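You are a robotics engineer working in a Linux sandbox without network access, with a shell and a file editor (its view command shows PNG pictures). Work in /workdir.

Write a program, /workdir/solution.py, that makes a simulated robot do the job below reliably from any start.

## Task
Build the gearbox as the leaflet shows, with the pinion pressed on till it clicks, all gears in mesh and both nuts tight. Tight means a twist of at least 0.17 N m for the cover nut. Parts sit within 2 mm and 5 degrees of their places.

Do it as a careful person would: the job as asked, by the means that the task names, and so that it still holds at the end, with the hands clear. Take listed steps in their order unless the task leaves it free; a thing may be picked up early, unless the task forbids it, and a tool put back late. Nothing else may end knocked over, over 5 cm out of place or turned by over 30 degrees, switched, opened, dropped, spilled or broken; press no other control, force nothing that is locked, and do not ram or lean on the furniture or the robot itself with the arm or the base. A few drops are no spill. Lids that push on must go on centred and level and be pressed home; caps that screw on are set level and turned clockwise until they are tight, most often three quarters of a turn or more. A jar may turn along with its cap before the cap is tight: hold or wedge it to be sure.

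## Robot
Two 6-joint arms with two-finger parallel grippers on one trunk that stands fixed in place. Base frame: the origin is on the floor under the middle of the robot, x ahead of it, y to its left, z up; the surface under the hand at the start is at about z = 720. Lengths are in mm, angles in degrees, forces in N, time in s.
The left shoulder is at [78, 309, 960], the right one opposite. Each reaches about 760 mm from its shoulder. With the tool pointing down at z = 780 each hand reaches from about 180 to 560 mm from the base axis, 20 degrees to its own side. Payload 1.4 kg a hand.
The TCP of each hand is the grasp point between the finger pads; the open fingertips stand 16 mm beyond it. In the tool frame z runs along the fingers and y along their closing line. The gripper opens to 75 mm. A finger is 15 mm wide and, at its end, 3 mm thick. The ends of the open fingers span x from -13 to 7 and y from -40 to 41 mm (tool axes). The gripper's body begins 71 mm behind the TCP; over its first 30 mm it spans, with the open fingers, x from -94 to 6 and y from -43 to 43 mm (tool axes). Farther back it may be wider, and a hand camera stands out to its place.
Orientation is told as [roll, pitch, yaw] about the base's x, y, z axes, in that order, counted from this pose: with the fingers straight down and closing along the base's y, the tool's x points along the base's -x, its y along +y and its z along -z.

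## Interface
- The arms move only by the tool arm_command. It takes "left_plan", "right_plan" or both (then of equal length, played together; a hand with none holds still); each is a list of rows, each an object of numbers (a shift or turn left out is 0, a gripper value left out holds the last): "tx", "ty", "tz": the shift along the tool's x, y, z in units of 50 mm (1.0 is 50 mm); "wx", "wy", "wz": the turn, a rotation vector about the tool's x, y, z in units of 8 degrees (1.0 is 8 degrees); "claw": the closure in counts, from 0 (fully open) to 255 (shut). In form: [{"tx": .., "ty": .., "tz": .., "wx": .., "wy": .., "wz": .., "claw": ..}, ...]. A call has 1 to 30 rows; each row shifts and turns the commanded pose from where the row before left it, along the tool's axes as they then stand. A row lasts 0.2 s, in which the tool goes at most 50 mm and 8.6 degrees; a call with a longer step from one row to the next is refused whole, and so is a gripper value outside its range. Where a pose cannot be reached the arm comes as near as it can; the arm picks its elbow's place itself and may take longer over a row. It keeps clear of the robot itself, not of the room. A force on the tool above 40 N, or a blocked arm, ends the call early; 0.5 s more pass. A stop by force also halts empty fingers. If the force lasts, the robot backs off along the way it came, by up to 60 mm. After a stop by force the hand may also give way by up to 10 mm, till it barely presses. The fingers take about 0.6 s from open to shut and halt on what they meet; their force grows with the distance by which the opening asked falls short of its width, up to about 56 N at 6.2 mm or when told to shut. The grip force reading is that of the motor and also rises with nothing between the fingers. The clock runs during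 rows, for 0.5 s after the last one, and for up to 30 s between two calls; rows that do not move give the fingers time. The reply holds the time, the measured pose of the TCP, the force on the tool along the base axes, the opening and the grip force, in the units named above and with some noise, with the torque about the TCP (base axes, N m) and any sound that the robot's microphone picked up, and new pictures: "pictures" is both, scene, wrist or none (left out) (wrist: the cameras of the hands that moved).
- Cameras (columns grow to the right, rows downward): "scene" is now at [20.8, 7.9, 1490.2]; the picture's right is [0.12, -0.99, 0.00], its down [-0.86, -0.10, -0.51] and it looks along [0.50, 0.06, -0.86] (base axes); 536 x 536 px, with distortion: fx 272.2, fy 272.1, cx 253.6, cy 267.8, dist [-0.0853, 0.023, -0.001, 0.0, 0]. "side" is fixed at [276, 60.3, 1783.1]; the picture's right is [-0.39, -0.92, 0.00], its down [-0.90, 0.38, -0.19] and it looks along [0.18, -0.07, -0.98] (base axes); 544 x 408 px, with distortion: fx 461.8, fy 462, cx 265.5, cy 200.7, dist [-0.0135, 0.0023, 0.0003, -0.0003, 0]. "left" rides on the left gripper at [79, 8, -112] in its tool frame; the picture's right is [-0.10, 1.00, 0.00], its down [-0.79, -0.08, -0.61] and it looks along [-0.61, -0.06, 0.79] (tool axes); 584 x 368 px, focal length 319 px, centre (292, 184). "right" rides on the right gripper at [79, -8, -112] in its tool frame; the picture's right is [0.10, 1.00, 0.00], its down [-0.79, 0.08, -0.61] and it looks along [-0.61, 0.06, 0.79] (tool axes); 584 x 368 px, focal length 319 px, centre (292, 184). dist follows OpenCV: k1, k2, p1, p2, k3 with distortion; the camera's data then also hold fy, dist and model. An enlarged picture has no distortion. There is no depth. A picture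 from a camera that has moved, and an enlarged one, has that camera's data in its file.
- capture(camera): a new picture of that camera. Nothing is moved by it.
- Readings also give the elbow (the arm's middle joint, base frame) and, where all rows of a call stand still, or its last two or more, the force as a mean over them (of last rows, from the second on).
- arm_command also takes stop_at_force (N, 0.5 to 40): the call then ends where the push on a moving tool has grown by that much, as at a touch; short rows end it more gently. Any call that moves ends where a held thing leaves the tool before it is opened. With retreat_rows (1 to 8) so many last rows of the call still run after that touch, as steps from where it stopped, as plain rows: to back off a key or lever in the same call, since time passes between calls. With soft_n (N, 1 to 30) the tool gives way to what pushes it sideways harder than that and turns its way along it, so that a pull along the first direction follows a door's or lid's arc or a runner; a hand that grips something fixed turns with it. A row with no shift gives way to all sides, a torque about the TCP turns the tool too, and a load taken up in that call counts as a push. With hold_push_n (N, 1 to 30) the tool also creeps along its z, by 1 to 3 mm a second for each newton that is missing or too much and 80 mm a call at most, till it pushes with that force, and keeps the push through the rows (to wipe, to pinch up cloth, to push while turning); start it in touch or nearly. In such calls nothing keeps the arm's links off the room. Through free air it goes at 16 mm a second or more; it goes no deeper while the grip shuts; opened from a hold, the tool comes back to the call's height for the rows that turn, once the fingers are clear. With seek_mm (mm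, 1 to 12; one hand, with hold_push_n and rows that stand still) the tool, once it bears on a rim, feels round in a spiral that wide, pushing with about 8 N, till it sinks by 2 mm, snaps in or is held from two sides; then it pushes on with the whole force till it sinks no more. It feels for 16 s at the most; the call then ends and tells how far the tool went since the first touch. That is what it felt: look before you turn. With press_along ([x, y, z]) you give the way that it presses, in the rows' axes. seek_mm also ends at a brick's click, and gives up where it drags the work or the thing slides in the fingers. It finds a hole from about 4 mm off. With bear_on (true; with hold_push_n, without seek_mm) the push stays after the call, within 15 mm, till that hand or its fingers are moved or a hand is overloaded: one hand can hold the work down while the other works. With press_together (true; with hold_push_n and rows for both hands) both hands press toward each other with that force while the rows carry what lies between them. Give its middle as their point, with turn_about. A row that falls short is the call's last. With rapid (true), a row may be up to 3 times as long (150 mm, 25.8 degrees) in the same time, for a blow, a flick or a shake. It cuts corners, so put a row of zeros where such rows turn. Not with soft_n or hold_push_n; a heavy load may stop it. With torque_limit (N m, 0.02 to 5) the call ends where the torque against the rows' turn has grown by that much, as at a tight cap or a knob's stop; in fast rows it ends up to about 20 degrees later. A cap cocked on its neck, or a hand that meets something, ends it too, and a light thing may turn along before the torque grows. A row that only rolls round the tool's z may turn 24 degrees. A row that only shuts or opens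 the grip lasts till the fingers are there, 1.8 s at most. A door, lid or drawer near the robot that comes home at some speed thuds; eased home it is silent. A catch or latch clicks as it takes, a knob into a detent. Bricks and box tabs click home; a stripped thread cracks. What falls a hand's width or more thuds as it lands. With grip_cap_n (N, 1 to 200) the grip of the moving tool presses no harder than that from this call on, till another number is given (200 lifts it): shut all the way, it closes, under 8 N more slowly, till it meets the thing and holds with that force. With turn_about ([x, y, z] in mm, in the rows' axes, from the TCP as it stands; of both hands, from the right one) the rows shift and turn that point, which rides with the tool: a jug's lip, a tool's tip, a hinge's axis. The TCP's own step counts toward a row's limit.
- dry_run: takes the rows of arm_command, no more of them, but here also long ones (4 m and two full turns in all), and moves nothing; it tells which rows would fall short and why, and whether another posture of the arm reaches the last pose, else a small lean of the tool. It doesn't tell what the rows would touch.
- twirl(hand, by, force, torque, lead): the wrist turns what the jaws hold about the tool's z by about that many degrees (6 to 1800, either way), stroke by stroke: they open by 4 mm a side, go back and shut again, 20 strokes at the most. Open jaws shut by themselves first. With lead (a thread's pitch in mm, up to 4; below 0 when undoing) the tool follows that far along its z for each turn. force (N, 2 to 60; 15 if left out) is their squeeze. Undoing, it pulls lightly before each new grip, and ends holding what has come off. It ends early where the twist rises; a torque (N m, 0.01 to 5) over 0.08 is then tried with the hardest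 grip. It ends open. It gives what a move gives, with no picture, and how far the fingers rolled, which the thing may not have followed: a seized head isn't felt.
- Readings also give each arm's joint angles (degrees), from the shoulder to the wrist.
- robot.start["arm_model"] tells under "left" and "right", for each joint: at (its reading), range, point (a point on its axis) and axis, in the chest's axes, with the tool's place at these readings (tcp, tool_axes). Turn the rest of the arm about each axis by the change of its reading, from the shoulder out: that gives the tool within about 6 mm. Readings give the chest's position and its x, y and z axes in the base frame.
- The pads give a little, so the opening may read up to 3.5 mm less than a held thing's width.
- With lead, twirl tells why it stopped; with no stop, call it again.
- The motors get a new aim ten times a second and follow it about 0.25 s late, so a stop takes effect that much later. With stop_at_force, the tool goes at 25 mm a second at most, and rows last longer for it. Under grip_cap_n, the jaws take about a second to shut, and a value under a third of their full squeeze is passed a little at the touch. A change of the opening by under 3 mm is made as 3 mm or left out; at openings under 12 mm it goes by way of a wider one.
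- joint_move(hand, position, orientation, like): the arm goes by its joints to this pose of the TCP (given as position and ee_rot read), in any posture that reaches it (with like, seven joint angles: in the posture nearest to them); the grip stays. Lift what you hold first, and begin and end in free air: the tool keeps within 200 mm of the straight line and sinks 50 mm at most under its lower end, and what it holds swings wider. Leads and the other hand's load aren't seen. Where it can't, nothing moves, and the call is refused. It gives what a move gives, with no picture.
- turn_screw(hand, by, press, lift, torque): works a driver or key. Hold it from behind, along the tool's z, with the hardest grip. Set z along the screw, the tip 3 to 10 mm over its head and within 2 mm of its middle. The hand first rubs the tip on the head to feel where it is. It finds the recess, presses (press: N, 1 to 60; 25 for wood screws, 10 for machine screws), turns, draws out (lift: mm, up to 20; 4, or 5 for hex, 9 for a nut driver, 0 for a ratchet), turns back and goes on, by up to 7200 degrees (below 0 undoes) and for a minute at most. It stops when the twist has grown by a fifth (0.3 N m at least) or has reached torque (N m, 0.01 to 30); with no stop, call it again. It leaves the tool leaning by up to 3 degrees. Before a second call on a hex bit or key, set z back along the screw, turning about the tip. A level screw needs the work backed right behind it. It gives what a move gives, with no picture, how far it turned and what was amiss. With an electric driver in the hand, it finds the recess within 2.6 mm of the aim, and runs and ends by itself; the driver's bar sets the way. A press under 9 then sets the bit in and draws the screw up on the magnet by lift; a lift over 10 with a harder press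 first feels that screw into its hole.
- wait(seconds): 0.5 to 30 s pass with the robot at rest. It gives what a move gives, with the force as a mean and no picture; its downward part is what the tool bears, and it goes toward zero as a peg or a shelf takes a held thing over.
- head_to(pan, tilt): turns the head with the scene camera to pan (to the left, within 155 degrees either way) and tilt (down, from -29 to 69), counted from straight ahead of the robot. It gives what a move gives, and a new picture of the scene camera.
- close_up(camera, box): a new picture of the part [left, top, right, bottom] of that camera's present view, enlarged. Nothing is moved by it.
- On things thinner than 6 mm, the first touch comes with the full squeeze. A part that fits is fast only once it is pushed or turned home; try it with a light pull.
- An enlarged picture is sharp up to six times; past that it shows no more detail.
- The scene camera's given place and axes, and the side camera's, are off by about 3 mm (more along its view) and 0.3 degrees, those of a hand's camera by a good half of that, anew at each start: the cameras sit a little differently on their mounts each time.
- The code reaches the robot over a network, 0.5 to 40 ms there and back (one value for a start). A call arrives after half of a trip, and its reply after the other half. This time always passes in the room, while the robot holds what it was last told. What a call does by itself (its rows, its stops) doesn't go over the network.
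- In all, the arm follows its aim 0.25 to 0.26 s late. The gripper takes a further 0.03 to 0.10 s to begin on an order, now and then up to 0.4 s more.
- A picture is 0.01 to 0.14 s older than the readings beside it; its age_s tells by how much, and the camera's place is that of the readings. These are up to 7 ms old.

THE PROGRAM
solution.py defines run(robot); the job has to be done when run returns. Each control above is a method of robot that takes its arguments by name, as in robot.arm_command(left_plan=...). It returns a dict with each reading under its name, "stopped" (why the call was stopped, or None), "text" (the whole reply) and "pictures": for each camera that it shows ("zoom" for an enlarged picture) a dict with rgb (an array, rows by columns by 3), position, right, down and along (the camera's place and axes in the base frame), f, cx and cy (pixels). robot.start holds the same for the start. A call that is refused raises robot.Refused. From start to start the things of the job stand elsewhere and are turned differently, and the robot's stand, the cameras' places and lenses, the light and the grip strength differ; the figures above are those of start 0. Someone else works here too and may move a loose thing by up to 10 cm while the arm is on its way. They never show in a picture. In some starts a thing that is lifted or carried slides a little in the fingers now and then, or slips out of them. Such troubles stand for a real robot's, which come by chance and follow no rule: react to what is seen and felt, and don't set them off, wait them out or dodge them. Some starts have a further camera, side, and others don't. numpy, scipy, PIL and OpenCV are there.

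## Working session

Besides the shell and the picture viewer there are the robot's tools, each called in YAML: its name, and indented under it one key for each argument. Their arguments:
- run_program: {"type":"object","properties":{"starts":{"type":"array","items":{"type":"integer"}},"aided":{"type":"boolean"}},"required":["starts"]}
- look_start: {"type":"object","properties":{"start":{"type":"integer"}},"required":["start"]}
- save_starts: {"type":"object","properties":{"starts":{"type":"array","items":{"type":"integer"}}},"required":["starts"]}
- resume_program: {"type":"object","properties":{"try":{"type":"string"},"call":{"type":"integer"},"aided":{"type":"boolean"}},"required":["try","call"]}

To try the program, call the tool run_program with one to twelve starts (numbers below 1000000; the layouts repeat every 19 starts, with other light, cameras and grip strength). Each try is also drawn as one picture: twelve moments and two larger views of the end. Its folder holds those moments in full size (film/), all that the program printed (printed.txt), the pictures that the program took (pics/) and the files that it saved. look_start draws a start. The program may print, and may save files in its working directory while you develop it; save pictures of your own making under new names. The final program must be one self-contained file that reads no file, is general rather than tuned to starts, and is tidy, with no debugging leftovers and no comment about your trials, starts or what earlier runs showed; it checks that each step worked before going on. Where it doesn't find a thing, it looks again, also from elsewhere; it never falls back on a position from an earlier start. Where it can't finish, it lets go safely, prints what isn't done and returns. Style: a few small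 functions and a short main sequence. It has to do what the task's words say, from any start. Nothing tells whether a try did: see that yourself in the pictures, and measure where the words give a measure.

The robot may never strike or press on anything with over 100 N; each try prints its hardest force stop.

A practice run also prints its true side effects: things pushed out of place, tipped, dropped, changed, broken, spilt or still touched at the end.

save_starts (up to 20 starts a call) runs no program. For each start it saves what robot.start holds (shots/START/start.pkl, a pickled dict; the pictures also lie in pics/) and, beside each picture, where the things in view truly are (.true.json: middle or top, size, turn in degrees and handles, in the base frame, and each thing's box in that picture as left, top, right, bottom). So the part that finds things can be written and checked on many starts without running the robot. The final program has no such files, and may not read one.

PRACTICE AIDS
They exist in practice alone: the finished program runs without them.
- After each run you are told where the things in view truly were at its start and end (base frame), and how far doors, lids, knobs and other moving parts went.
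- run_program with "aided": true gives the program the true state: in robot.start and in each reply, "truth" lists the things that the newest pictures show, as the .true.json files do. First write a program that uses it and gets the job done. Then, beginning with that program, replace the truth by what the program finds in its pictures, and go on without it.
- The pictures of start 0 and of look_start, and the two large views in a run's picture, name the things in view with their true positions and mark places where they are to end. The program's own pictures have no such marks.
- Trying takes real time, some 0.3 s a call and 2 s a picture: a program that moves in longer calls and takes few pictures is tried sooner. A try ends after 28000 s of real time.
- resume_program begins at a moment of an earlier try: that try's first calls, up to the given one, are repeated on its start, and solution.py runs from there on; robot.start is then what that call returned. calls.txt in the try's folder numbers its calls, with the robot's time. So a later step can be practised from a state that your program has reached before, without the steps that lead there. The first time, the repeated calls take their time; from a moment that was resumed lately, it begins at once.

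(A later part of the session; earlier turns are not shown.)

```bash
cd /workdir/dev; wc -l src/*.py; cat mk.sh; cat src/a_geometry.py
```

```text
  218 src/a_geometry.py
  166 src/b_vision.py
  258 src/c_arm.py
  329 src/d_bench.py
  242 src/e_steps.py
   55 src/f_main.py
 1268 total
#!/bin/bash
# mk.sh [tail]: builds dev/sol.py (clean) and solution.py (clean + dev tail)
cd /workdir/dev
cat src/[a-z]_*.py > sol.py
if [ -n "$1" ]; then cat sol.py devtail.py "$1" > ../solution.py; else cp sol.py ../solution.py; fi
python3 -m py_compile ../solution.py
"""Builds the leaflet's gearbox with two soft arms that are guided by their hand cameras.

Poses are 4 x 4 matrices (mm, degrees) in the work frame, which lies on the mat under the middle of the housing.
"""
from collections import namedtuple

import cv2
import numpy as np
from numpy.linalg import inv, norm
from scipy.ndimage import gaussian_filter1d
from scipy.spatial.transform import Rotation


class Setback(Exception):
    """A step did not work and may be tried again."""


# ---------------------------------------------------------------- poses

def frame(origin, axes=np.eye(3)):
    pose = np.eye(4)
    pose[:3, :3], pose[:3, 3] = axes, origin
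    return pose


def twist(d):
    """Pose from a shift and a rotation vector."""
    return frame(d[:3], Rotation.from_rotvec(d[3:], degrees=True).as_matrix())


def untwist(pose):
    return np.concatenate([pose[..., :3, 3], Rotation.from_matrix(pose[..., :3, :3]).as_rotvec(degrees=True)], -1)


def gap(pose, goal):
    """The shift and the turn that lead from a pose to a goal, along the axes in which both are given."""
    return np.concatenate([(goal - pose)[..., :3, 3], untwist(goal @ inv(pose))[..., 3:]], -1)


def upright(x=0, y=0, z=0, yaw=0):
    return twist([x, y, z, 0, 0, yaw])


def raised(pose, height):
    return upright(z=height) @ pose


def yaw_of(pose):
    return np.degrees(np.arctan2(pose[1, 0] - pose[0, 1], pose[0, 0] + pose[1, 1]))


def lean_of(pose):
    return np.degrees(np.arccos(np.clip(pose[2, 2], -1, 1)))


def wrap(angle, period=360):
    return (angle + period / 2) % period - period / 2


def apply(pose, points):
    return np.asarray(points, float) @ pose[:3, :3].T + pose[:3, 3]


def unit(v):
    return v / np.maximum(norm(v, axis=-1, keepdims=True), 1e-9)


# ---------------------------------------------------------------- models of the things

# A tint is the mix of red, green and blue in which a face is brighter than what lies round it.
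LIGHT, WARM = np.ones(3) / 3, np.array([1, 0, -1.])
RED, YELLOW, BLUE = np.array([1, -.3, -.2]), np.array([.6, .4, -.7]), np.array([-.7, 0, 1])
STEP, EITHER, RIDGE = range(3)      # kinds of edge: brighter inside, brighter on either side, a thin line
SHANK = 3                           # a rod of which only the flanks show

Solid = namedtuple('Solid', 'x y half_x half_y corner bottom top tint kind teeth', defaults=[STEP, 0])


def rod(radius, bottom, top, tint, x=0, y=0, kind=STEP):
    return Solid(x, y, radius, radius, radius, bottom, top, tint, kind)


def cog(teeth, bottom, top, tint):
    return rod(.75 * teeth + 1.5, bottom, top, tint)._replace(teeth=teeth)


def toothless(solid):
    return rod(solid.corner - 1.5, solid.bottom, solid.top, solid.tint) if solid.teeth else solid


def hole(radius, level, tint, y=0):
    return rod(radius, level, level, -tint, y=y)


def compound(teeth, tint):
    return [cog(teeth, 0, 6, tint), cog(12, 6, 17, tint), hole(3.1, 17, tint)]


class Body:
    """A rigid thing made of upright solids; its pose is None till it has been seen."""

    def __init__(self, name, solids, pose=None, lines=np.zeros((0, 10))):
        self.name, self.solids, self.pose, self.lines = name, solids, pose, lines
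        self.sizes = np.array([s[:7] for s in solids], float)
        self.height = self.sizes[:, 6].max()
        self.radius = self.sizes[:, 2:4].max()
        self.round = self.sizes[0, 2] == self.sizes[0, 3]

    @property
    def middle(self):
        return apply(self.pose, [0, 0, self.sizes[0, 5:].mean()])

    def outside(self, flat):
        """Distance of points (..., solid, 2) from the footprint of each solid."""
        q = np.abs(flat - self.sizes[:, :2]) - self.sizes[:, 2:4] + self.sizes[:, 4:5]
        return norm(np.maximum(q, 0), axis=-1) + np.minimum(q.max(-1), 0) - self.sizes[:, 4]

    def distance(self, points):
        """Distance of work-frame points from each solid and the space under it (..., solid)."""
        local = apply(inv(self.pose), points)[..., None, :]
        aside, above = self.outside(local[..., :2]), local[..., 2] - self.sizes[:, 6]
        return np.where(above > 0, np.hypot(np.maximum(aside, 0), above), aside)

    def covers(self, points, eye):
        """Which solid hides which point from the eye (point, solid); all in the body's own frame."""
        start, ray = points[:, None], (eye - points)[:, None]
        rise = np.where(np.abs(ray[..., 2]) < 1e-6, 1e-6, ray[..., 2])
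        ends = (self.sizes[:, 5] + .2 - start[..., 2]) / rise, (self.sizes[:, 6] - .2 - start[..., 2]) / rise
        near, far = np.clip(np.minimum(*ends), 0, 1), np.clip(np.maximum(*ends), 0, 1)
        closest = ((self.sizes[:, :2] - start[..., :2]) * ray[..., :2]).sum(-1) / ((ray[..., :2] ** 2).sum(-1) + 1e-9)
        along = np.stack([near, (near + far) / 2, far, np.clip(closest, near, far)])
        inside = self.outside(start[..., :2] + along[..., None] * ray[..., :2]).min(0) < .4
        return inside & (far > near) & (self.sizes[:, 6] > self.sizes[:, 5])


def strokes(a, b, tint, kind, step):
    """Cuts the segments a-b into marks: rows of point, half length, tint and kind, with the inside on the left."""
    count = np.maximum(1, np.round(norm(b - a, axis=1) / step)).astype(int)
    i = np.repeat(np.arange(len(count)), count)
    share = (np.arange(len(i)) - np.repeat(np.cumsum(count) - count, count) + .5) / count[i]
    span = (b - a)[i]
    return np.c_[a[i] + share[:, None] * span, .4 * span / count[i, None],
                 np.broadcast_to(tint, a.shape)[i], np.broadcast_to(kind, count.shape)[i]]


def outline(solid):
    """Corners of a solid's footprint, anticlockwise."""
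    if solid.teeth:
        radius = np.tile(solid.corner - np.array([3.3, 1.6, .2, .2, 1.6, 3.3]), solid.teeth)
        first = 0 if solid.teeth == 12 else .5          # unturned, a small gear has a tooth on +y and a wheel a gap
        angle = np.repeat((np.arange(solid.teeth) + first) * 2 * np.pi / solid.teeth + np.pi / 2, 6)
        angle += np.tile([-.95, -.9, -.3, .3, .9, .95], solid.teeth) / radius
        return np.c_[radius * np.cos(angle), radius * np.sin(angle)]
    count = 24 if solid.corner > 4 else 16 if solid.corner else 4
    angle = (np.arange(count) + .5) * 2 * np.pi / count
    way = np.c_[np.cos(angle), np.sin(angle)]
    reach = np.array(solid[2:4]) - solid.corner
    return solid[:2] + np.sign(way) * reach + way * solid.corner / np.cos(np.pi / count)


def moved(pose, marks):
    return np.c_[apply(pose, marks[:, :3]), marks[:, 3:6] @ pose[:3, :3].T, marks[:, 6:]]


def edges(solid, eye, step):
    """Marks along the rims of a solid and down its two flanks, as the eye sees them."""
    if eye[2] < solid.bottom < solid.top:
        flip = twist([2 * solid.x, 0, solid.bottom + solid.top, 0, 180, 0])
        return moved(flip, edges(solid, apply(flip, eye), step))
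    flat = outline(solid)
    a, low = (np.c_[flat, np.full(len(flat), z)] for z in (solid.top, solid.bottom))
    b = np.roll(a, -1, 0)
    front = np.cross(eye - a, b - a)[:, 2] > 0
    down, up = front & ~np.roll(front, 1), ~front & np.roll(front, 1)
    flanks = np.r_[a[down], low[up]], np.r_[low[down], a[up]]
    if solid.kind == SHANK:
        return strokes(*flanks, solid.tint, EITHER, step / 3)
    shown = front | (eye[2] > solid.top) | (solid.top == solid.bottom)
    marks = [strokes(a[shown], b[shown], solid.tint, np.where(front[shown] & (solid.top > solid.bottom), EITHER, solid.kind), step)]
    if solid.top - solid.bottom > 3 and not solid.teeth:
        marks.append(strokes(*flanks, solid.tint, solid.kind, step / 2))
        if solid.half_x == solid.half_y == solid.corner and solid.bottom < 2:
            marks.append(strokes(low[front], np.roll(low, -1, 0)[front], solid.tint, EITHER, step))
    return np.vstack(marks)


def pin(radius, bottom, top, y=0):
    """A steel pin with tapered ends."""
    return [rod(radius * .63, bottom, top, LIGHT, y=y, kind=EITHER), rod(radius, bottom + 3, top - 3, LIGHT, y=y, kind=SHANK)]


SPINDLE, BUSHES, STUDS = 72, (41.6, 9.7, -23.7, -58.6), (97, -99)       # y on the housing
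DECK, BUSH_TOPS, STUD_TOP = 33.8, (35.6, 42.6, 49.6, 56.6), 88          # heights over the mat
RACK_HOLES = [(-125, y, 3) for y in (100, 55, 10)]

MAT = Solid(-40, 0, 161, 306, 8, -.3, -.3, -WARM)
HOUSING = [Solid(0, 0, 31, 112, 6, 0, DECK, -LIGHT), rod(13, DECK, 34.3, LIGHT, y=SPINDLE),
           rod(2, 36, 44.5, LIGHT, y=SPINDLE, kind=SHANK),
           *[rod(6.3, DECK, top, WARM, y=y) for y, top in zip(BUSHES, BUSH_TOPS)],
           *[solid for y in STUDS for solid in pin(2.8, DECK - 3, STUD_TOP, y)]]
FIXTURES = [*[Solid(x, 0, 4.8, 80.7, 0, 0, 9.7, WARM) for x in (-36.8, 36.8)],
            *[Solid(0, y, 22.4, 5, 0, 0, 9.7, WARM) for y in (-117.7, 117.7)],
            *[Solid(-135, y, 24, 5, 0, 0, 7, WARM) for y in (-246, -104)],
            *[rod(2.5, 0, 12, WARM, -45, y) for y in (-262, 262)],
            Solid(-125, 54.8, 13.2, 64.7, 0, 0, 17.5, WARM), Solid(60, -255, 14.7, 14.7, 0, 0, 17.5, WARM)]
GRID = strokes(np.array([[x, -300, .15] for x in np.arange(-190.3, 111, 50)] + [[-190, y, .15] for y in range(-300, 301, 50)]),
               np.array([[x, 300, .15] for x in np.arange(-190.3, 111, 50)] + [[110, y, .15] for y in range(-300, 301, 50)]),
               LIGHT, RIDGE, 10)

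PINION = [cog(12, 0, 12, YELLOW), hole(2, 12, YELLOW)]
AXLE = pin(3, 0, 58)
OUTPUT = [cog(34, 16, 22, BLUE), rod(9, 22, 31.3, BLUE), *pin(3, 0, 54)]
PILLAR = [rod(7, 0, 41, LIGHT, kind=EITHER), hole(3.3, 40.2, LIGHT)]
COVER = [Solid(0, 0, 17, 112, 6, 0, 5, LIGHT), *[Solid(x, 0, 1, 75, 0, 5, 10, LIGHT) for x in (-16, 16)],
         rod(8.8, 5, 5, -WARM, y=BUSHES[3]), *[hole(3.4, 5, LIGHT, y) for y in STUDS + BUSHES]]
NUT = [rod(11.7, 1.5, 12, 1.4 * RED), hole(3, 12, LIGHT)]
```

```bash
cd /workdir/dev; cat src/b_vision.py
```

```text
# ---------------------------------------------------------------- fitting models to pictures

Fit = namedtuple('Fit', 'pose quality spread')


def camera_pose(picture):
    axes = np.array([picture['right'], picture['down'], picture['along']]).T
    return frame(picture['position'], Rotation.from_matrix(axes).as_matrix())


class Sight:
    """A picture with the pose of its camera and a mask of what the robot's own hand hides."""

    def __init__(self, picture, camera, hand=()):
        self.image, self.camera = picture['rgb'].astype(np.float32), camera
        self.focal, self.centre = picture['f'], np.array([picture['cx'], picture['cy']]) - .5
        self.free = np.zeros(self.image.shape[:2], np.uint8)
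        self.free[3:-3, 3:-3] = 1
        for corners in hand:
            hull = cv2.convexHull(np.int32(self.pixels(corners)))
            cv2.fillConvexPoly(self.free, hull, 0)
            cv2.polylines(self.free, [hull], True, 0, 3)

    def pixels(self, points):
        seen = apply(inv(self.camera), points)
        return seen[..., :2] / np.maximum(seen[..., 2:], 1) * self.focal + self.centre

    def sample(self, layer, points):
        column, row = np.moveaxis(np.clip(np.rint(self.pixels(points)), 0, np.array(self.free.shape[::-1]) - 1), -1, 0)
        return layer[row.astype(int), column.astype(int)]

    def marks(self, body, others, step=8):
        """The body's marks that can be seen from here, in the work frame."""
        eye = self.camera[:3, 3]
        own_eye = apply(inv(body.pose), eye)
        groups = [edges(solid, own_eye, step) for solid in body.solids] + [body.lines]
        owner = np.repeat(np.arange(len(groups)), [len(g) for g in groups])
        marks = np.vstack(groups)
        hidden = (body.covers(marks[:, :3], own_eye) & (owner[:, None] != np.arange(len(body.solids)))).any(1)
        marks = moved(body.pose, marks[~hidden])
        marks = marks[self.sample(self.free, marks[:, :3]) > 0]
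        for other in others:
            if other is not body:
                back = inv(other.pose)
                marks = marks[~other.covers(apply(back, marks[:, :3]), apply(back, eye)).any(1)]
        return marks

    def profiles(self, marks, pivot, reach):
        """Edge strength across each mark within reach pixels, and how a twist at the pivot shifts the mark."""
        at = self.pixels(marks[:, :3])
        half = self.pixels(marks[:, :3] + marks[:, 3:6]) - at
        normal = unit(half)[:, ::-1] * [-1, 1]
        across = at[:, None] + np.arange(-reach - 2, reach + 3)[:, None] * normal[:, None]
        colour = np.mean([cv2.remap(self.image, np.float32(across + w * half[:, None]), None, cv2.INTER_LINEAR,
                                    borderMode=cv2.BORDER_REPLICATE) for w in np.linspace(-1, 1, 5)], 0)
        v = gaussian_filter1d(np.einsum('nkc,nc->nk', colour, marks[:, 6:9]), .6, axis=1)
        light = gaussian_filter1d(colour.mean(2), 2, axis=1)[:, 2:-2] + 15
        step = (v[:, 1:-3] - v[:, 3:-1]) / light / .12
        ridge = (2 * v[:, 2:-2] - v[:, :-4] - v[:, 4:] - .5 * np.abs(v[:, :-4] - v[:, 4:])) / light / .04
        strength = np.choose(marks[:, 9:].astype(int), [step, 1.5 * np.abs(step), ridge])
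        seen = apply(inv(self.camera), marks[:, :3])
        slope = np.c_[normal, -(normal * seen[:, :2]).sum(1) / seen[:, 2]] * self.focal / seen[:, 2:]
        slope = slope @ (inv(self.camera) @ pivot)[:3, :3]
        return strength, np.c_[slope, np.radians(np.cross(apply(inv(pivot), marks[:, :3]), slope))]

    def fit(self, marks, pivot, doubt, rough=False):
        return fit_views([(self, marks)], pivot, doubt, rough)

    def changes(self, before):
        """Area and line of sight of each patch that looks otherwise than in an earlier picture of the same view."""
        now, then = (np.log(cv2.GaussianBlur(sight.image, (0, 0), 1) + 15) for sight in (self, before))
        changed = np.uint8(norm(now - then - np.median(now - then, (0, 1)), axis=2) > .25)
        stats, middles = cv2.connectedComponentsWithStats(cv2.morphologyEx(changed, cv2.MORPH_CLOSE, np.ones((5, 5))))[2:]
        rays = unit(np.c_[middles - self.centre, np.full(len(middles), self.focal)]) @ self.camera[:3, :3].T
        return [(area, ray) for area, ray in zip(stats[1:, cv2.CC_STAT_AREA], rays[1:]) if area > 80]

    def contrast(self, solids, spots, reach, count):
        """How well the top rims of the solids stand out when they are put at each spot (x, y, z, yaw)."""
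        marks = np.vstack([edges(s._replace(bottom=s.top), np.zeros(3), 4 * reach) for s in solids])
        marks = marks[np.random.default_rng(0).permutation(len(marks))[:count]]
        outward = reach * unit(marks[:, [4, 3, 5]] * [1, -1, 0])
        pairs = np.stack([marks[:, :3] - outward, marks[:, :3] + outward])
        scale = self.focal / norm(spots[:, :3].mean(0) - self.camera[:3, 3])
        soft = cv2.GaussianBlur(self.image, (0, 0), max(.5, reach * scale / 2))
        scores = []
        for some in np.array_split(spots, len(spots) // 5000 + 1):
            flat = (pairs[..., 0] + 1j * pairs[..., 1]) * np.exp(1j * np.radians(some[:, 3]))[:, None, None]
            points = np.stack(np.broadcast_arrays(flat.real, flat.imag, pairs[..., 2]), -1) + some[:, None, None, :3]
            colour = self.sample(soft, points)
            step = ((colour[:, 0] - colour[:, 1]) * marks[:, 6:9]).sum(2) / (colour.mean((1, 3)) + 15)
            scores.append((np.tanh(step / .25) * self.sample(self.free, points[:, 0])).mean(1))
        return np.concatenate(scores)

    def find(self, body, spots, pitch, others, doubt, tries):
        """The best fit of the body near the most promising spots, which lie pitch apart, or near its last pose."""
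        flats, toothed = [s for s in body.solids if s.top == s.bottom], [s for s in body.solids if s.teeth]
        score = self.contrast([toothless(body.solids[0])] + flats, spots, max(pitch, 2), 40)
        chosen = [] if body.pose is None else [np.r_[body.pose[:3, 3], yaw_of(body.pose)]]
        for _ in range(tries):
            chosen.append(spots[np.argmax(score)])
            score[(norm(spots[:, :3] - chosen[-1][:3], axis=1) < 3 * pitch) & (np.abs(wrap(spots[:, 3] - chosen[-1][3])) < 20)] = -1
        best, model = Fit(None, 0, None), Body(body.name, body.solids, lines=body.lines)
        for spot in chosen:
            if toothed:
                near = lattice(spot[:3], 1.5, .75, np.arange(0, 180, 1.5))
                spot = near[np.argmax(self.contrast(toothed, near, .7, 100))]
            model.pose = upright(*spot)
            for rough in (not toothed, False):
                fit = self.fit(self.marks(model, others), model.pose, doubt, rough)
                model.pose = fit.pose @ model.pose
            if fit.quality > best.quality:
                best = fit._replace(pose=model.pose)
        return best


def joint_profiles(views, pivot, reach, motion=np.eye(4)):
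    return [np.vstack(all_views) for all_views in zip(*(sight.profiles(moved(motion, marks), pivot, reach) for sight, marks in views))]


def rough_twist(views, pivot, doubt):
    """Evolves a population of twists toward the one that lays most marks on edges."""
    spread = np.median(norm(joint_profiles(views, pivot, 1)[1] * doubt, axis=1))
    reach = int(np.clip(3.5 * spread, 6, 90))
    strength, slope = joint_profiles(views, pivot, reach)
    rng = np.random.default_rng(len(slope))
    crowd = rng.normal(size=(1500, 6)) * doubt
    for generation in range(10):
        soft = gaussian_filter1d(np.clip(strength - .3, 0, 1), max(.8, spread / 4 * .7 ** generation), axis=1)
        soft = np.sqrt(soft + .02 * soft.max())
        soft[:, [0, -1]] = soft.mean(1, keepdims=True)
        score = soft[np.arange(len(slope)), np.clip(np.rint(crowd @ slope.T).astype(int) + reach, 0, 2 * reach)].sum(1)
        best = crowd[np.argsort(.02 * ((crowd / doubt) ** 2).sum(1) - score / (score.std() + 1e-9))[:40]]
        a, b, c = best[rng.integers(40, size=(3, 500))]
        crowd = np.vstack([best, a + .5 * (b - c)])
    return best[0]


def fit_views(views, pivot, doubt, rough):
    """The motion that lays the marks of each view (sight, marks) on its edges; doubt is its expected size in the pivot's axes."""
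    doubt = np.maximum(doubt, 1e-3)
    if min(len(marks) for _, marks in views) < 8:
        return Fit(np.eye(4), 0, doubt)
    total = rough_twist(views, pivot, doubt) if rough else np.zeros(6)
    for reach in (4, 3, 2, 2):
        strength, slope = joint_profiles(views, pivot, reach + 1, pivot @ twist(total) @ inv(pivot))
        rows, steps, inner = np.arange(len(slope)), np.arange(-reach, reach + 1), strength[:, 1:-1]
        peaks = np.clip(inner, 0, 4) * (inner >= strength[:, :-2]) * (inner >= strength[:, 2:])
        i = np.argmax(peaks * np.exp(-.5 * (steps / reach) ** 2), 1)
        before, peak, after = (strength[rows, i + k] for k in range(3))
        offset = steps[i] + np.clip(.5 * (after - before) / np.maximum(2 * peak - before - after, 1e-6), -.5, .5)
        trust, change = np.clip(peaks[rows, i] - .25, 0, 1), np.zeros(6)
        for scale in (reach / 2, reach / 3, max(reach / 5, .5)):
            weighted = slope.T * 2 * trust / (1 + ((offset - slope @ change) / scale) ** 2) ** 2
            information = weighted @ slope + np.diag(doubt ** -2)
            change = np.linalg.solve(information, weighted @ offset - total / doubt ** 2)
        total = total + change
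    quality = np.mean(np.minimum(3 * trust, 1) * np.exp(-(offset - slope @ change) ** 2))
    return Fit(pivot @ twist(total) @ inv(pivot), quality, np.sqrt(np.diag(inv(information))))


def lattice(centre, reach, pitch, yaws=(0,)):
    """Spots (x, y, z, yaw) round a centre."""
    x, y = (c + np.arange(-r, r + 1e-6, pitch) for c, r in zip(centre, np.broadcast_to(reach, 2)))
    return np.stack(np.meshgrid(x, y, centre[2], yaws), -1).reshape(-1, 4)
```

```bash
cd /workdir/dev; cat src/c_arm.py
```

```text
# ---------------------------------------------------------------- the arms

JOINTS = [0, 1, 3, 4, 5, 6]
FRICTION = np.array([.28, .55, .42, .38, .48, .36])     # how far a sliding joint trails its command
BACKLASH = np.array([.13, 0, 0, 0, .07, 0])             # how far a link trails its motor
STIFFNESS = np.array([80, 80, 80, 10, 10, 10.])         # N m per radian
JERK = .08                                              # how far off a small step of a joint ends
CARRY = 112                                             # nothing crosses the bench lower than this
FINGERS_DOWN = frame([0, 0, 0], np.diag([-1., 1, -1]))
TIP = np.array([2, 0, 15.])                             # between the fingertips, in the tool frame

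# A finger in the tool frame with y counted from its pad: the outline that the hand camera sees, and its bulk.
FINGER_RIM = np.array([[7, 15.9, -35], [7, 6.9, -13.5], [7, 2.26, 12.5], [7, 0, 13.15], [-4, 0, 14.7], [-16.9, 0, .2], [-35, 1.35, -19]])
FINGER = np.array([[x, y, z] for z in np.arange(-58, 16, 4.6)
                   for y in (0, np.interp(z, [-58, -35, -13.5, 16], [27, 16, 7.5, 3]))
                   for x in np.arange(7, np.interp(z, [-58, -50, -36, 0, 16], [-96, -75, -52, -19, -6]), -4)])
PALM = np.array([[x, y, z] for x in np.linspace(-94, 10, 9) for y in np.linspace(-50, 50, 11) for z in (-56, -75)])
CAMERA = np.array([[x, y, z] for x in (30, 50, 70, 100) for y in (-22, -8, 8, 22) for z in (-103, -120, -135)])


def both_fingers(points, opening):
    return [(points + [0, opening / 2, 0]) * [1, side, 1] for side in (1, -1)]


def claw_for(opening):
    return int(np.clip(round(255 * (1 - opening / 75)), 0, 255))


def ramp(rows):
    """The share of a move that is done after each row, gentle at both ends; at full pace it would take so many rows."""
    count = np.arange(int(rows + 3) if rows > 1.5 else int(rows + 1))
    pace = np.minimum(np.minimum(count, count[::-1]) + 1, 3)
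    return np.cumsum(pace) / pace.sum()


def hand_at(point, heading, tilt):
    """Tool pose with the fingertips just over the point, closing level and leaning forward along the heading."""
    corner = 5 * np.sin(np.radians(tilt)) + 1
    return upright(*point, heading) @ twist([0, 0, corner, 0, -tilt, 0]) @ FINGERS_DOWN @ frame(-TIP)


class Arm:
    """One arm: its kinematics, what is known of its errors, and motion that allows for its friction."""

    def __init__(self, robot, side):
        self.robot, self.side = robot, side
        model = robot.start['arm_model'][side]
        chest = frame(robot.start['chest position'], np.transpose(robot.start['chest axes']))
        self.home, self.limits = np.array(model['at'])[JOINTS], np.array(model['range'])[JOINTS]
        self.axes = unit(np.array(model['axis'])[JOINTS] @ chest[:3, :3].T)
        self.points = apply(chest, np.array(model['point'])[JOINTS])
        self.tool = chest @ frame(model['tcp'], Rotation.from_matrix(np.transpose(model['tool_axes'])).as_matrix())
        self.screws = np.zeros((6, 4, 4))
        self.screws[:, :3, :3] = np.cross(np.eye(3), self.axes[:, None])
        self.screws[:, :3, 3] = np.cross(self.points, self.axes)
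        self.work = np.eye(4)               # the work frame in the base frame
        self.motors = self.home
        self.lag = np.zeros(6)              # command minus motor
        self.play = np.zeros(6)             # motor minus link
        self.error = np.zeros(6)            # true joint angle minus link, as far as the camera has shown
        self.doubt = np.diag(np.repeat([2., 5], [6, 3]) ** 2)       # covariance of these errors and of a shift of the arm
        self.free = True                    # whether the last move was through free air
        self.gone = 100                     # how far the joints have turned since the last look
        self.load = self.taken_at = None    # the part in the fingers, and the tool's pose when it was taken
        self.grasp = self.hold = None       # its pose in the tool frame, as gripped and as last seen
        self.read(robot.start)
        self.mount = inv(self.forward(self.motors)[0]) @ camera_pose(robot.start['pictures'][side])

    def forward(self, joints):
        """Tool poses in the base frame, and their change per degree of each joint."""
        angle = np.radians(joints - self.home)[..., None, None]
        links = np.eye(4) + np.sin(angle) * self.screws + (1 - np.cos(angle)) * (self.screws @ self.screws)
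        for i in range(1, 6):
            links[..., i, :, :] = links[..., i - 1, :, :] @ links[..., i, :, :]
        pose = links[..., 5, :, :] @ self.tool
        axes = (links[..., :3, :3] @ self.axes[..., None])[..., 0]
        points = (links[..., :3, :3] @ self.points[..., None])[..., 0] + links[..., :3, 3]
        return pose, np.concatenate([np.radians(np.cross(axes, pose[..., None, :3, 3] - points)), axes], -1).swapaxes(-1, -2)

    def inverse(self, poses, joints):
        """Joint angles for tool poses in the base frame, sought from the given ones, and how far they miss."""
        joints = np.broadcast_to(joints, poses.shape[:-2] + (6,)).astype(float)
        weight = np.array([1, 1, 1, 4, 4, 4.])
        for _ in range(30):
            now, slope = self.forward(joints)
            miss, slope = gap(now, poses) * weight, slope * weight[:, None]
            if np.abs(miss).max() < .005:
                break
            back = slope.swapaxes(-1, -2)
            step = np.linalg.solve(back @ slope + .01 * np.eye(6), back @ miss[..., None])[..., 0]
            joints = joints + step * 20 / np.maximum(np.abs(step).max(-1, keepdims=True), 20)
            joints[..., 2] = np.maximum(joints[..., 2], 12)
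        return joints, norm(miss, axis=-1)

    def read(self, reply):
        """Takes the motors' angles from a reply; the tool's position refines their last digit."""
        motors = np.array(reply[self.side + '_joint angles'])[JOINTS]
        pose, slope = self.forward(motors)
        miss = reply[self.side + '_position'] - pose[:3, 3]
        motors = motors + np.linalg.solve(slope[:3].T @ slope[:3] + 4 * np.eye(6), slope[:3].T @ miss)
        self.play = np.clip(self.play + motors - self.motors, -BACKLASH, BACKLASH)
        self.gone += norm(motors - self.motors)
        self.motors, self.opening, self.reply = motors, reply[self.side + '_grip_width'], reply

    @property
    def joints(self):
        return self.motors - self.play + self.error

    @property
    def pose(self):
        return inv(self.work) @ self.forward(self.joints)[0]

    @property
    def holding(self):
        return self.load is not None and -4.5 < self.opening - self.load.width < 2

    @property
    def hang(self):
        """How far the fingertips or the load hang below the tool's origin."""
        lowest = min(apply(self.pose, TIP)[2], (self.pose @ self.hold)[2, 3] if self.load else np.inf)
        return self.pose[2, 3] - lowest

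    @property
    def friction(self):
        """The shoulder rubs the more, the farther the arm is stretched out."""
        return FRICTION + [0, np.interp(self.motors[1], [5, 50], [0, .45]), 0, 0, 0, 0]

    def seen_at(self, pose):
        """Shares what the camera shows between the joints' errors and a shift of the whole arm (a Kalman step)."""
        self.doubt = self.doubt + np.diag(np.repeat([.05, .5], [6, 3]) ** 2) * (1 + self.gone / 10)
        effect = np.c_[self.forward(self.joints)[1], np.eye(6, 3)]
        gain = self.doubt @ effect.T @ inv(effect @ self.doubt @ effect.T + 1e-4 * np.eye(6))
        for _ in range(3):
            change = gain @ gap(self.forward(self.joints)[0], self.work @ pose)
            self.error, self.work = self.error + change[:6], frame(-change[6:]) @ self.work
        self.doubt, self.gone = self.doubt - gain @ effect @ self.doubt, 0

    def send(self, rows, **options):
        try:
            reply = self.robot.arm_command(**{self.side + '_plan': rows}, **options)
        except self.robot.Refused as refusal:
            raise Setback(str(refusal))
        self.read(reply)
        if reply['stopped'] or 'out of reach' in reply['text']:
            self.lag = np.zeros(6)
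            raise Setback(reply['stopped'] or f'the {self.side} hand fell short')
        if self.load and not self.holding:
            raise Setback(f'the {self.load.name} is no longer in the fingers')
        return reply

    def steps(self, path):
        """The tool's steps between joint angles, in the units of a row."""
        poses = self.forward(path)[0]
        return untwist(inv(poses[:-1]) @ poses[1:]) / [50, 50, 50, 8, 8, 8]

    def command(self, targets, claw=None, **options):
        """Plays joint commands as rows of tool steps."""
        path = np.vstack([self.motors + self.lag, targets])
        longest = 2.9 if options.get('rapid') else .97
        pieces = (norm(self.steps(path).reshape(-1, 2, 3), axis=2).max(1) / longest).astype(int) + 1
        path = np.vstack([path[:1]] + [np.linspace(a, b, n + 1)[1:] for a, b, n in zip(path, path[1:], pieces)])
        rows = [dict(zip(('tx', 'ty', 'tz', 'wx', 'wy', 'wz'), map(float, step))) for step in self.steps(path)] + [{'tx': 0}]
        if claw is not None:
            rows[0]['claw'] = claw
        for first in range(0, len(rows), 30):
            reply = self.send(rows[first:first + 30], **options)
        self.lag = targets[-1] - self.motors
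        return reply

    def follow(self, path, free=True, **options):
        """Takes the links along a path of joint angles; each command leads by the friction and backlash."""
        motors, lag, play, at = self.motors, self.lag, self.play, self.joints
        targets, way = [], np.zeros(6)
        for joints in path:
            go = np.abs(joints - at) > .02
            way = np.where(go, np.sign(joints - at), way)
            lead = np.where(go & self.free & (lag * way > self.friction), lag, way * self.friction)
            lag = np.where(go, lead, lag if self.free else np.clip(lag, -self.friction, self.friction))
            play, at = np.where(go, way * BACKLASH, play), np.where(go, joints, at)
            targets.append(at - self.error + play + lag)
        reply = self.command(targets, **options)
        self.free = free
        if free:
            slid = (way * (self.motors - motors) > .05) | (np.abs(path[-1] - path[0]) > 2)
            self.lag = np.where(slid, way * self.friction, self.lag)
        return reply

    def wind_up(self, wrench):
        """By how much the commands must lead the motors for a force (N) and a torque (N m) on the load."""
        slope = self.slope_at(self.hold[:3, 3] if self.load else TIP)
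        return np.degrees(np.degrees(wrench[:3] @ slope[:3]) / 1000 + wrench[3:] @ slope[3:]) / STIFFNESS

    def lean(self, change):
        """Shifts the joint commands while the hand is in touch with something."""
        self.free = False
        return self.command(self.motors + self.lag + np.outer(np.linspace(0, 1, int(np.abs(change).max() / .8) + 2)[1:], change))

    def press(self, push):
        """Pushes straight down (N) on what the hand touches, or eases off."""
        lag = self.wind_up([0, 0, -push, 0, 0, 0])
        lag[1:3] += np.sign(lag[1:3]) * self.friction[1:3]
        return self.lean(lag - self.lag)

    def slope_at(self, point):
        """How a point that rides on the tool shifts and turns in the work frame per degree of each joint."""
        pose, slope = self.forward(self.joints)
        slope[:3] += np.radians(np.cross(slope[3:].T, pose[:3, :3] @ point)).T
        return np.kron(np.eye(2), self.work[:3, :3].T) @ slope

    def line(self, goal, speed):
        """Joint path for a straight move of the fingertips at speed mm a row."""
        start, end = self.joints, self.inverse(self.work @ goal, self.posture(goal))[0]
        a, b = apply(self.work @ self.pose, TIP), apply(self.work @ goal, TIP)
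        turn = norm(untwist(inv(self.pose) @ goal)[3:])
        rows = max(norm(b - a) / speed, turn / 6, np.abs(end - start).max() / 8)
        share = ramp(rows)[:, None]
        guess = start + share * (end - start)
        poses = self.forward(guess)[0]
        poses[:, :3, 3] = a + share * (b - a) - poses[:, :3, :3] @ TIP
        return self.inverse(poses, guess)[0]

    def posture(self, poses):
        """Rough joint angles for tool poses in the work frame."""
        poses = self.work @ poses
        out = poses[..., :2, 3] - self.points[0, :2]
        bearing = np.degrees(np.arctan2(out[..., 1], out[..., 0]))
        heading = np.degrees(np.arctan2(-poses[..., 0, 1], poses[..., 1, 1]))
        way = np.sign(self.axes[0, 2])
        return np.stack(np.broadcast_arrays(way * bearing, 45, 60, 60, 90, way * wrap(bearing - heading)), -1)

    def move(self, goal, speed=35, **options):
        return self.follow(self.line(goal, speed), **options)

    def rise(self):
        """Lifts the fingertips and the load above all that stands on the bench."""
        lacking = CARRY + self.hang - self.pose[2, 3]
        if lacking > 10:
            self.move(raised(self.pose, lacking), 20)

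    def miss(self, goal, point):
        """What a point that rides on the tool lacks to its place at the goal, and the turn that is lacking."""
        return gap(self.pose @ frame(point), goal @ frame(point))

    def trim(self, goal, point, weight):
        """A small correction by those joints whose jerks harm the least."""
        slope = self.slope_at(point) * weight[:, None]
        miss, options = self.miss(goal, point) * weight, []
        for used in np.array(list(np.ndindex((2,) * 6))):
            step = np.linalg.lstsq(slope * used, miss, rcond=1e-4)[0]
            options.append((norm(miss - slope @ step) ** 2 + norm(slope * used * JERK) ** 2 + .02 * step @ step, step))
        return self.follow([self.joints + min(options, key=lambda option: option[0])[1]])

    def set_opening(self, width):
        aim = self.motors + self.lag
        self.send([{'claw': claw_for(width)}])
        self.lag = aim - self.motors
```

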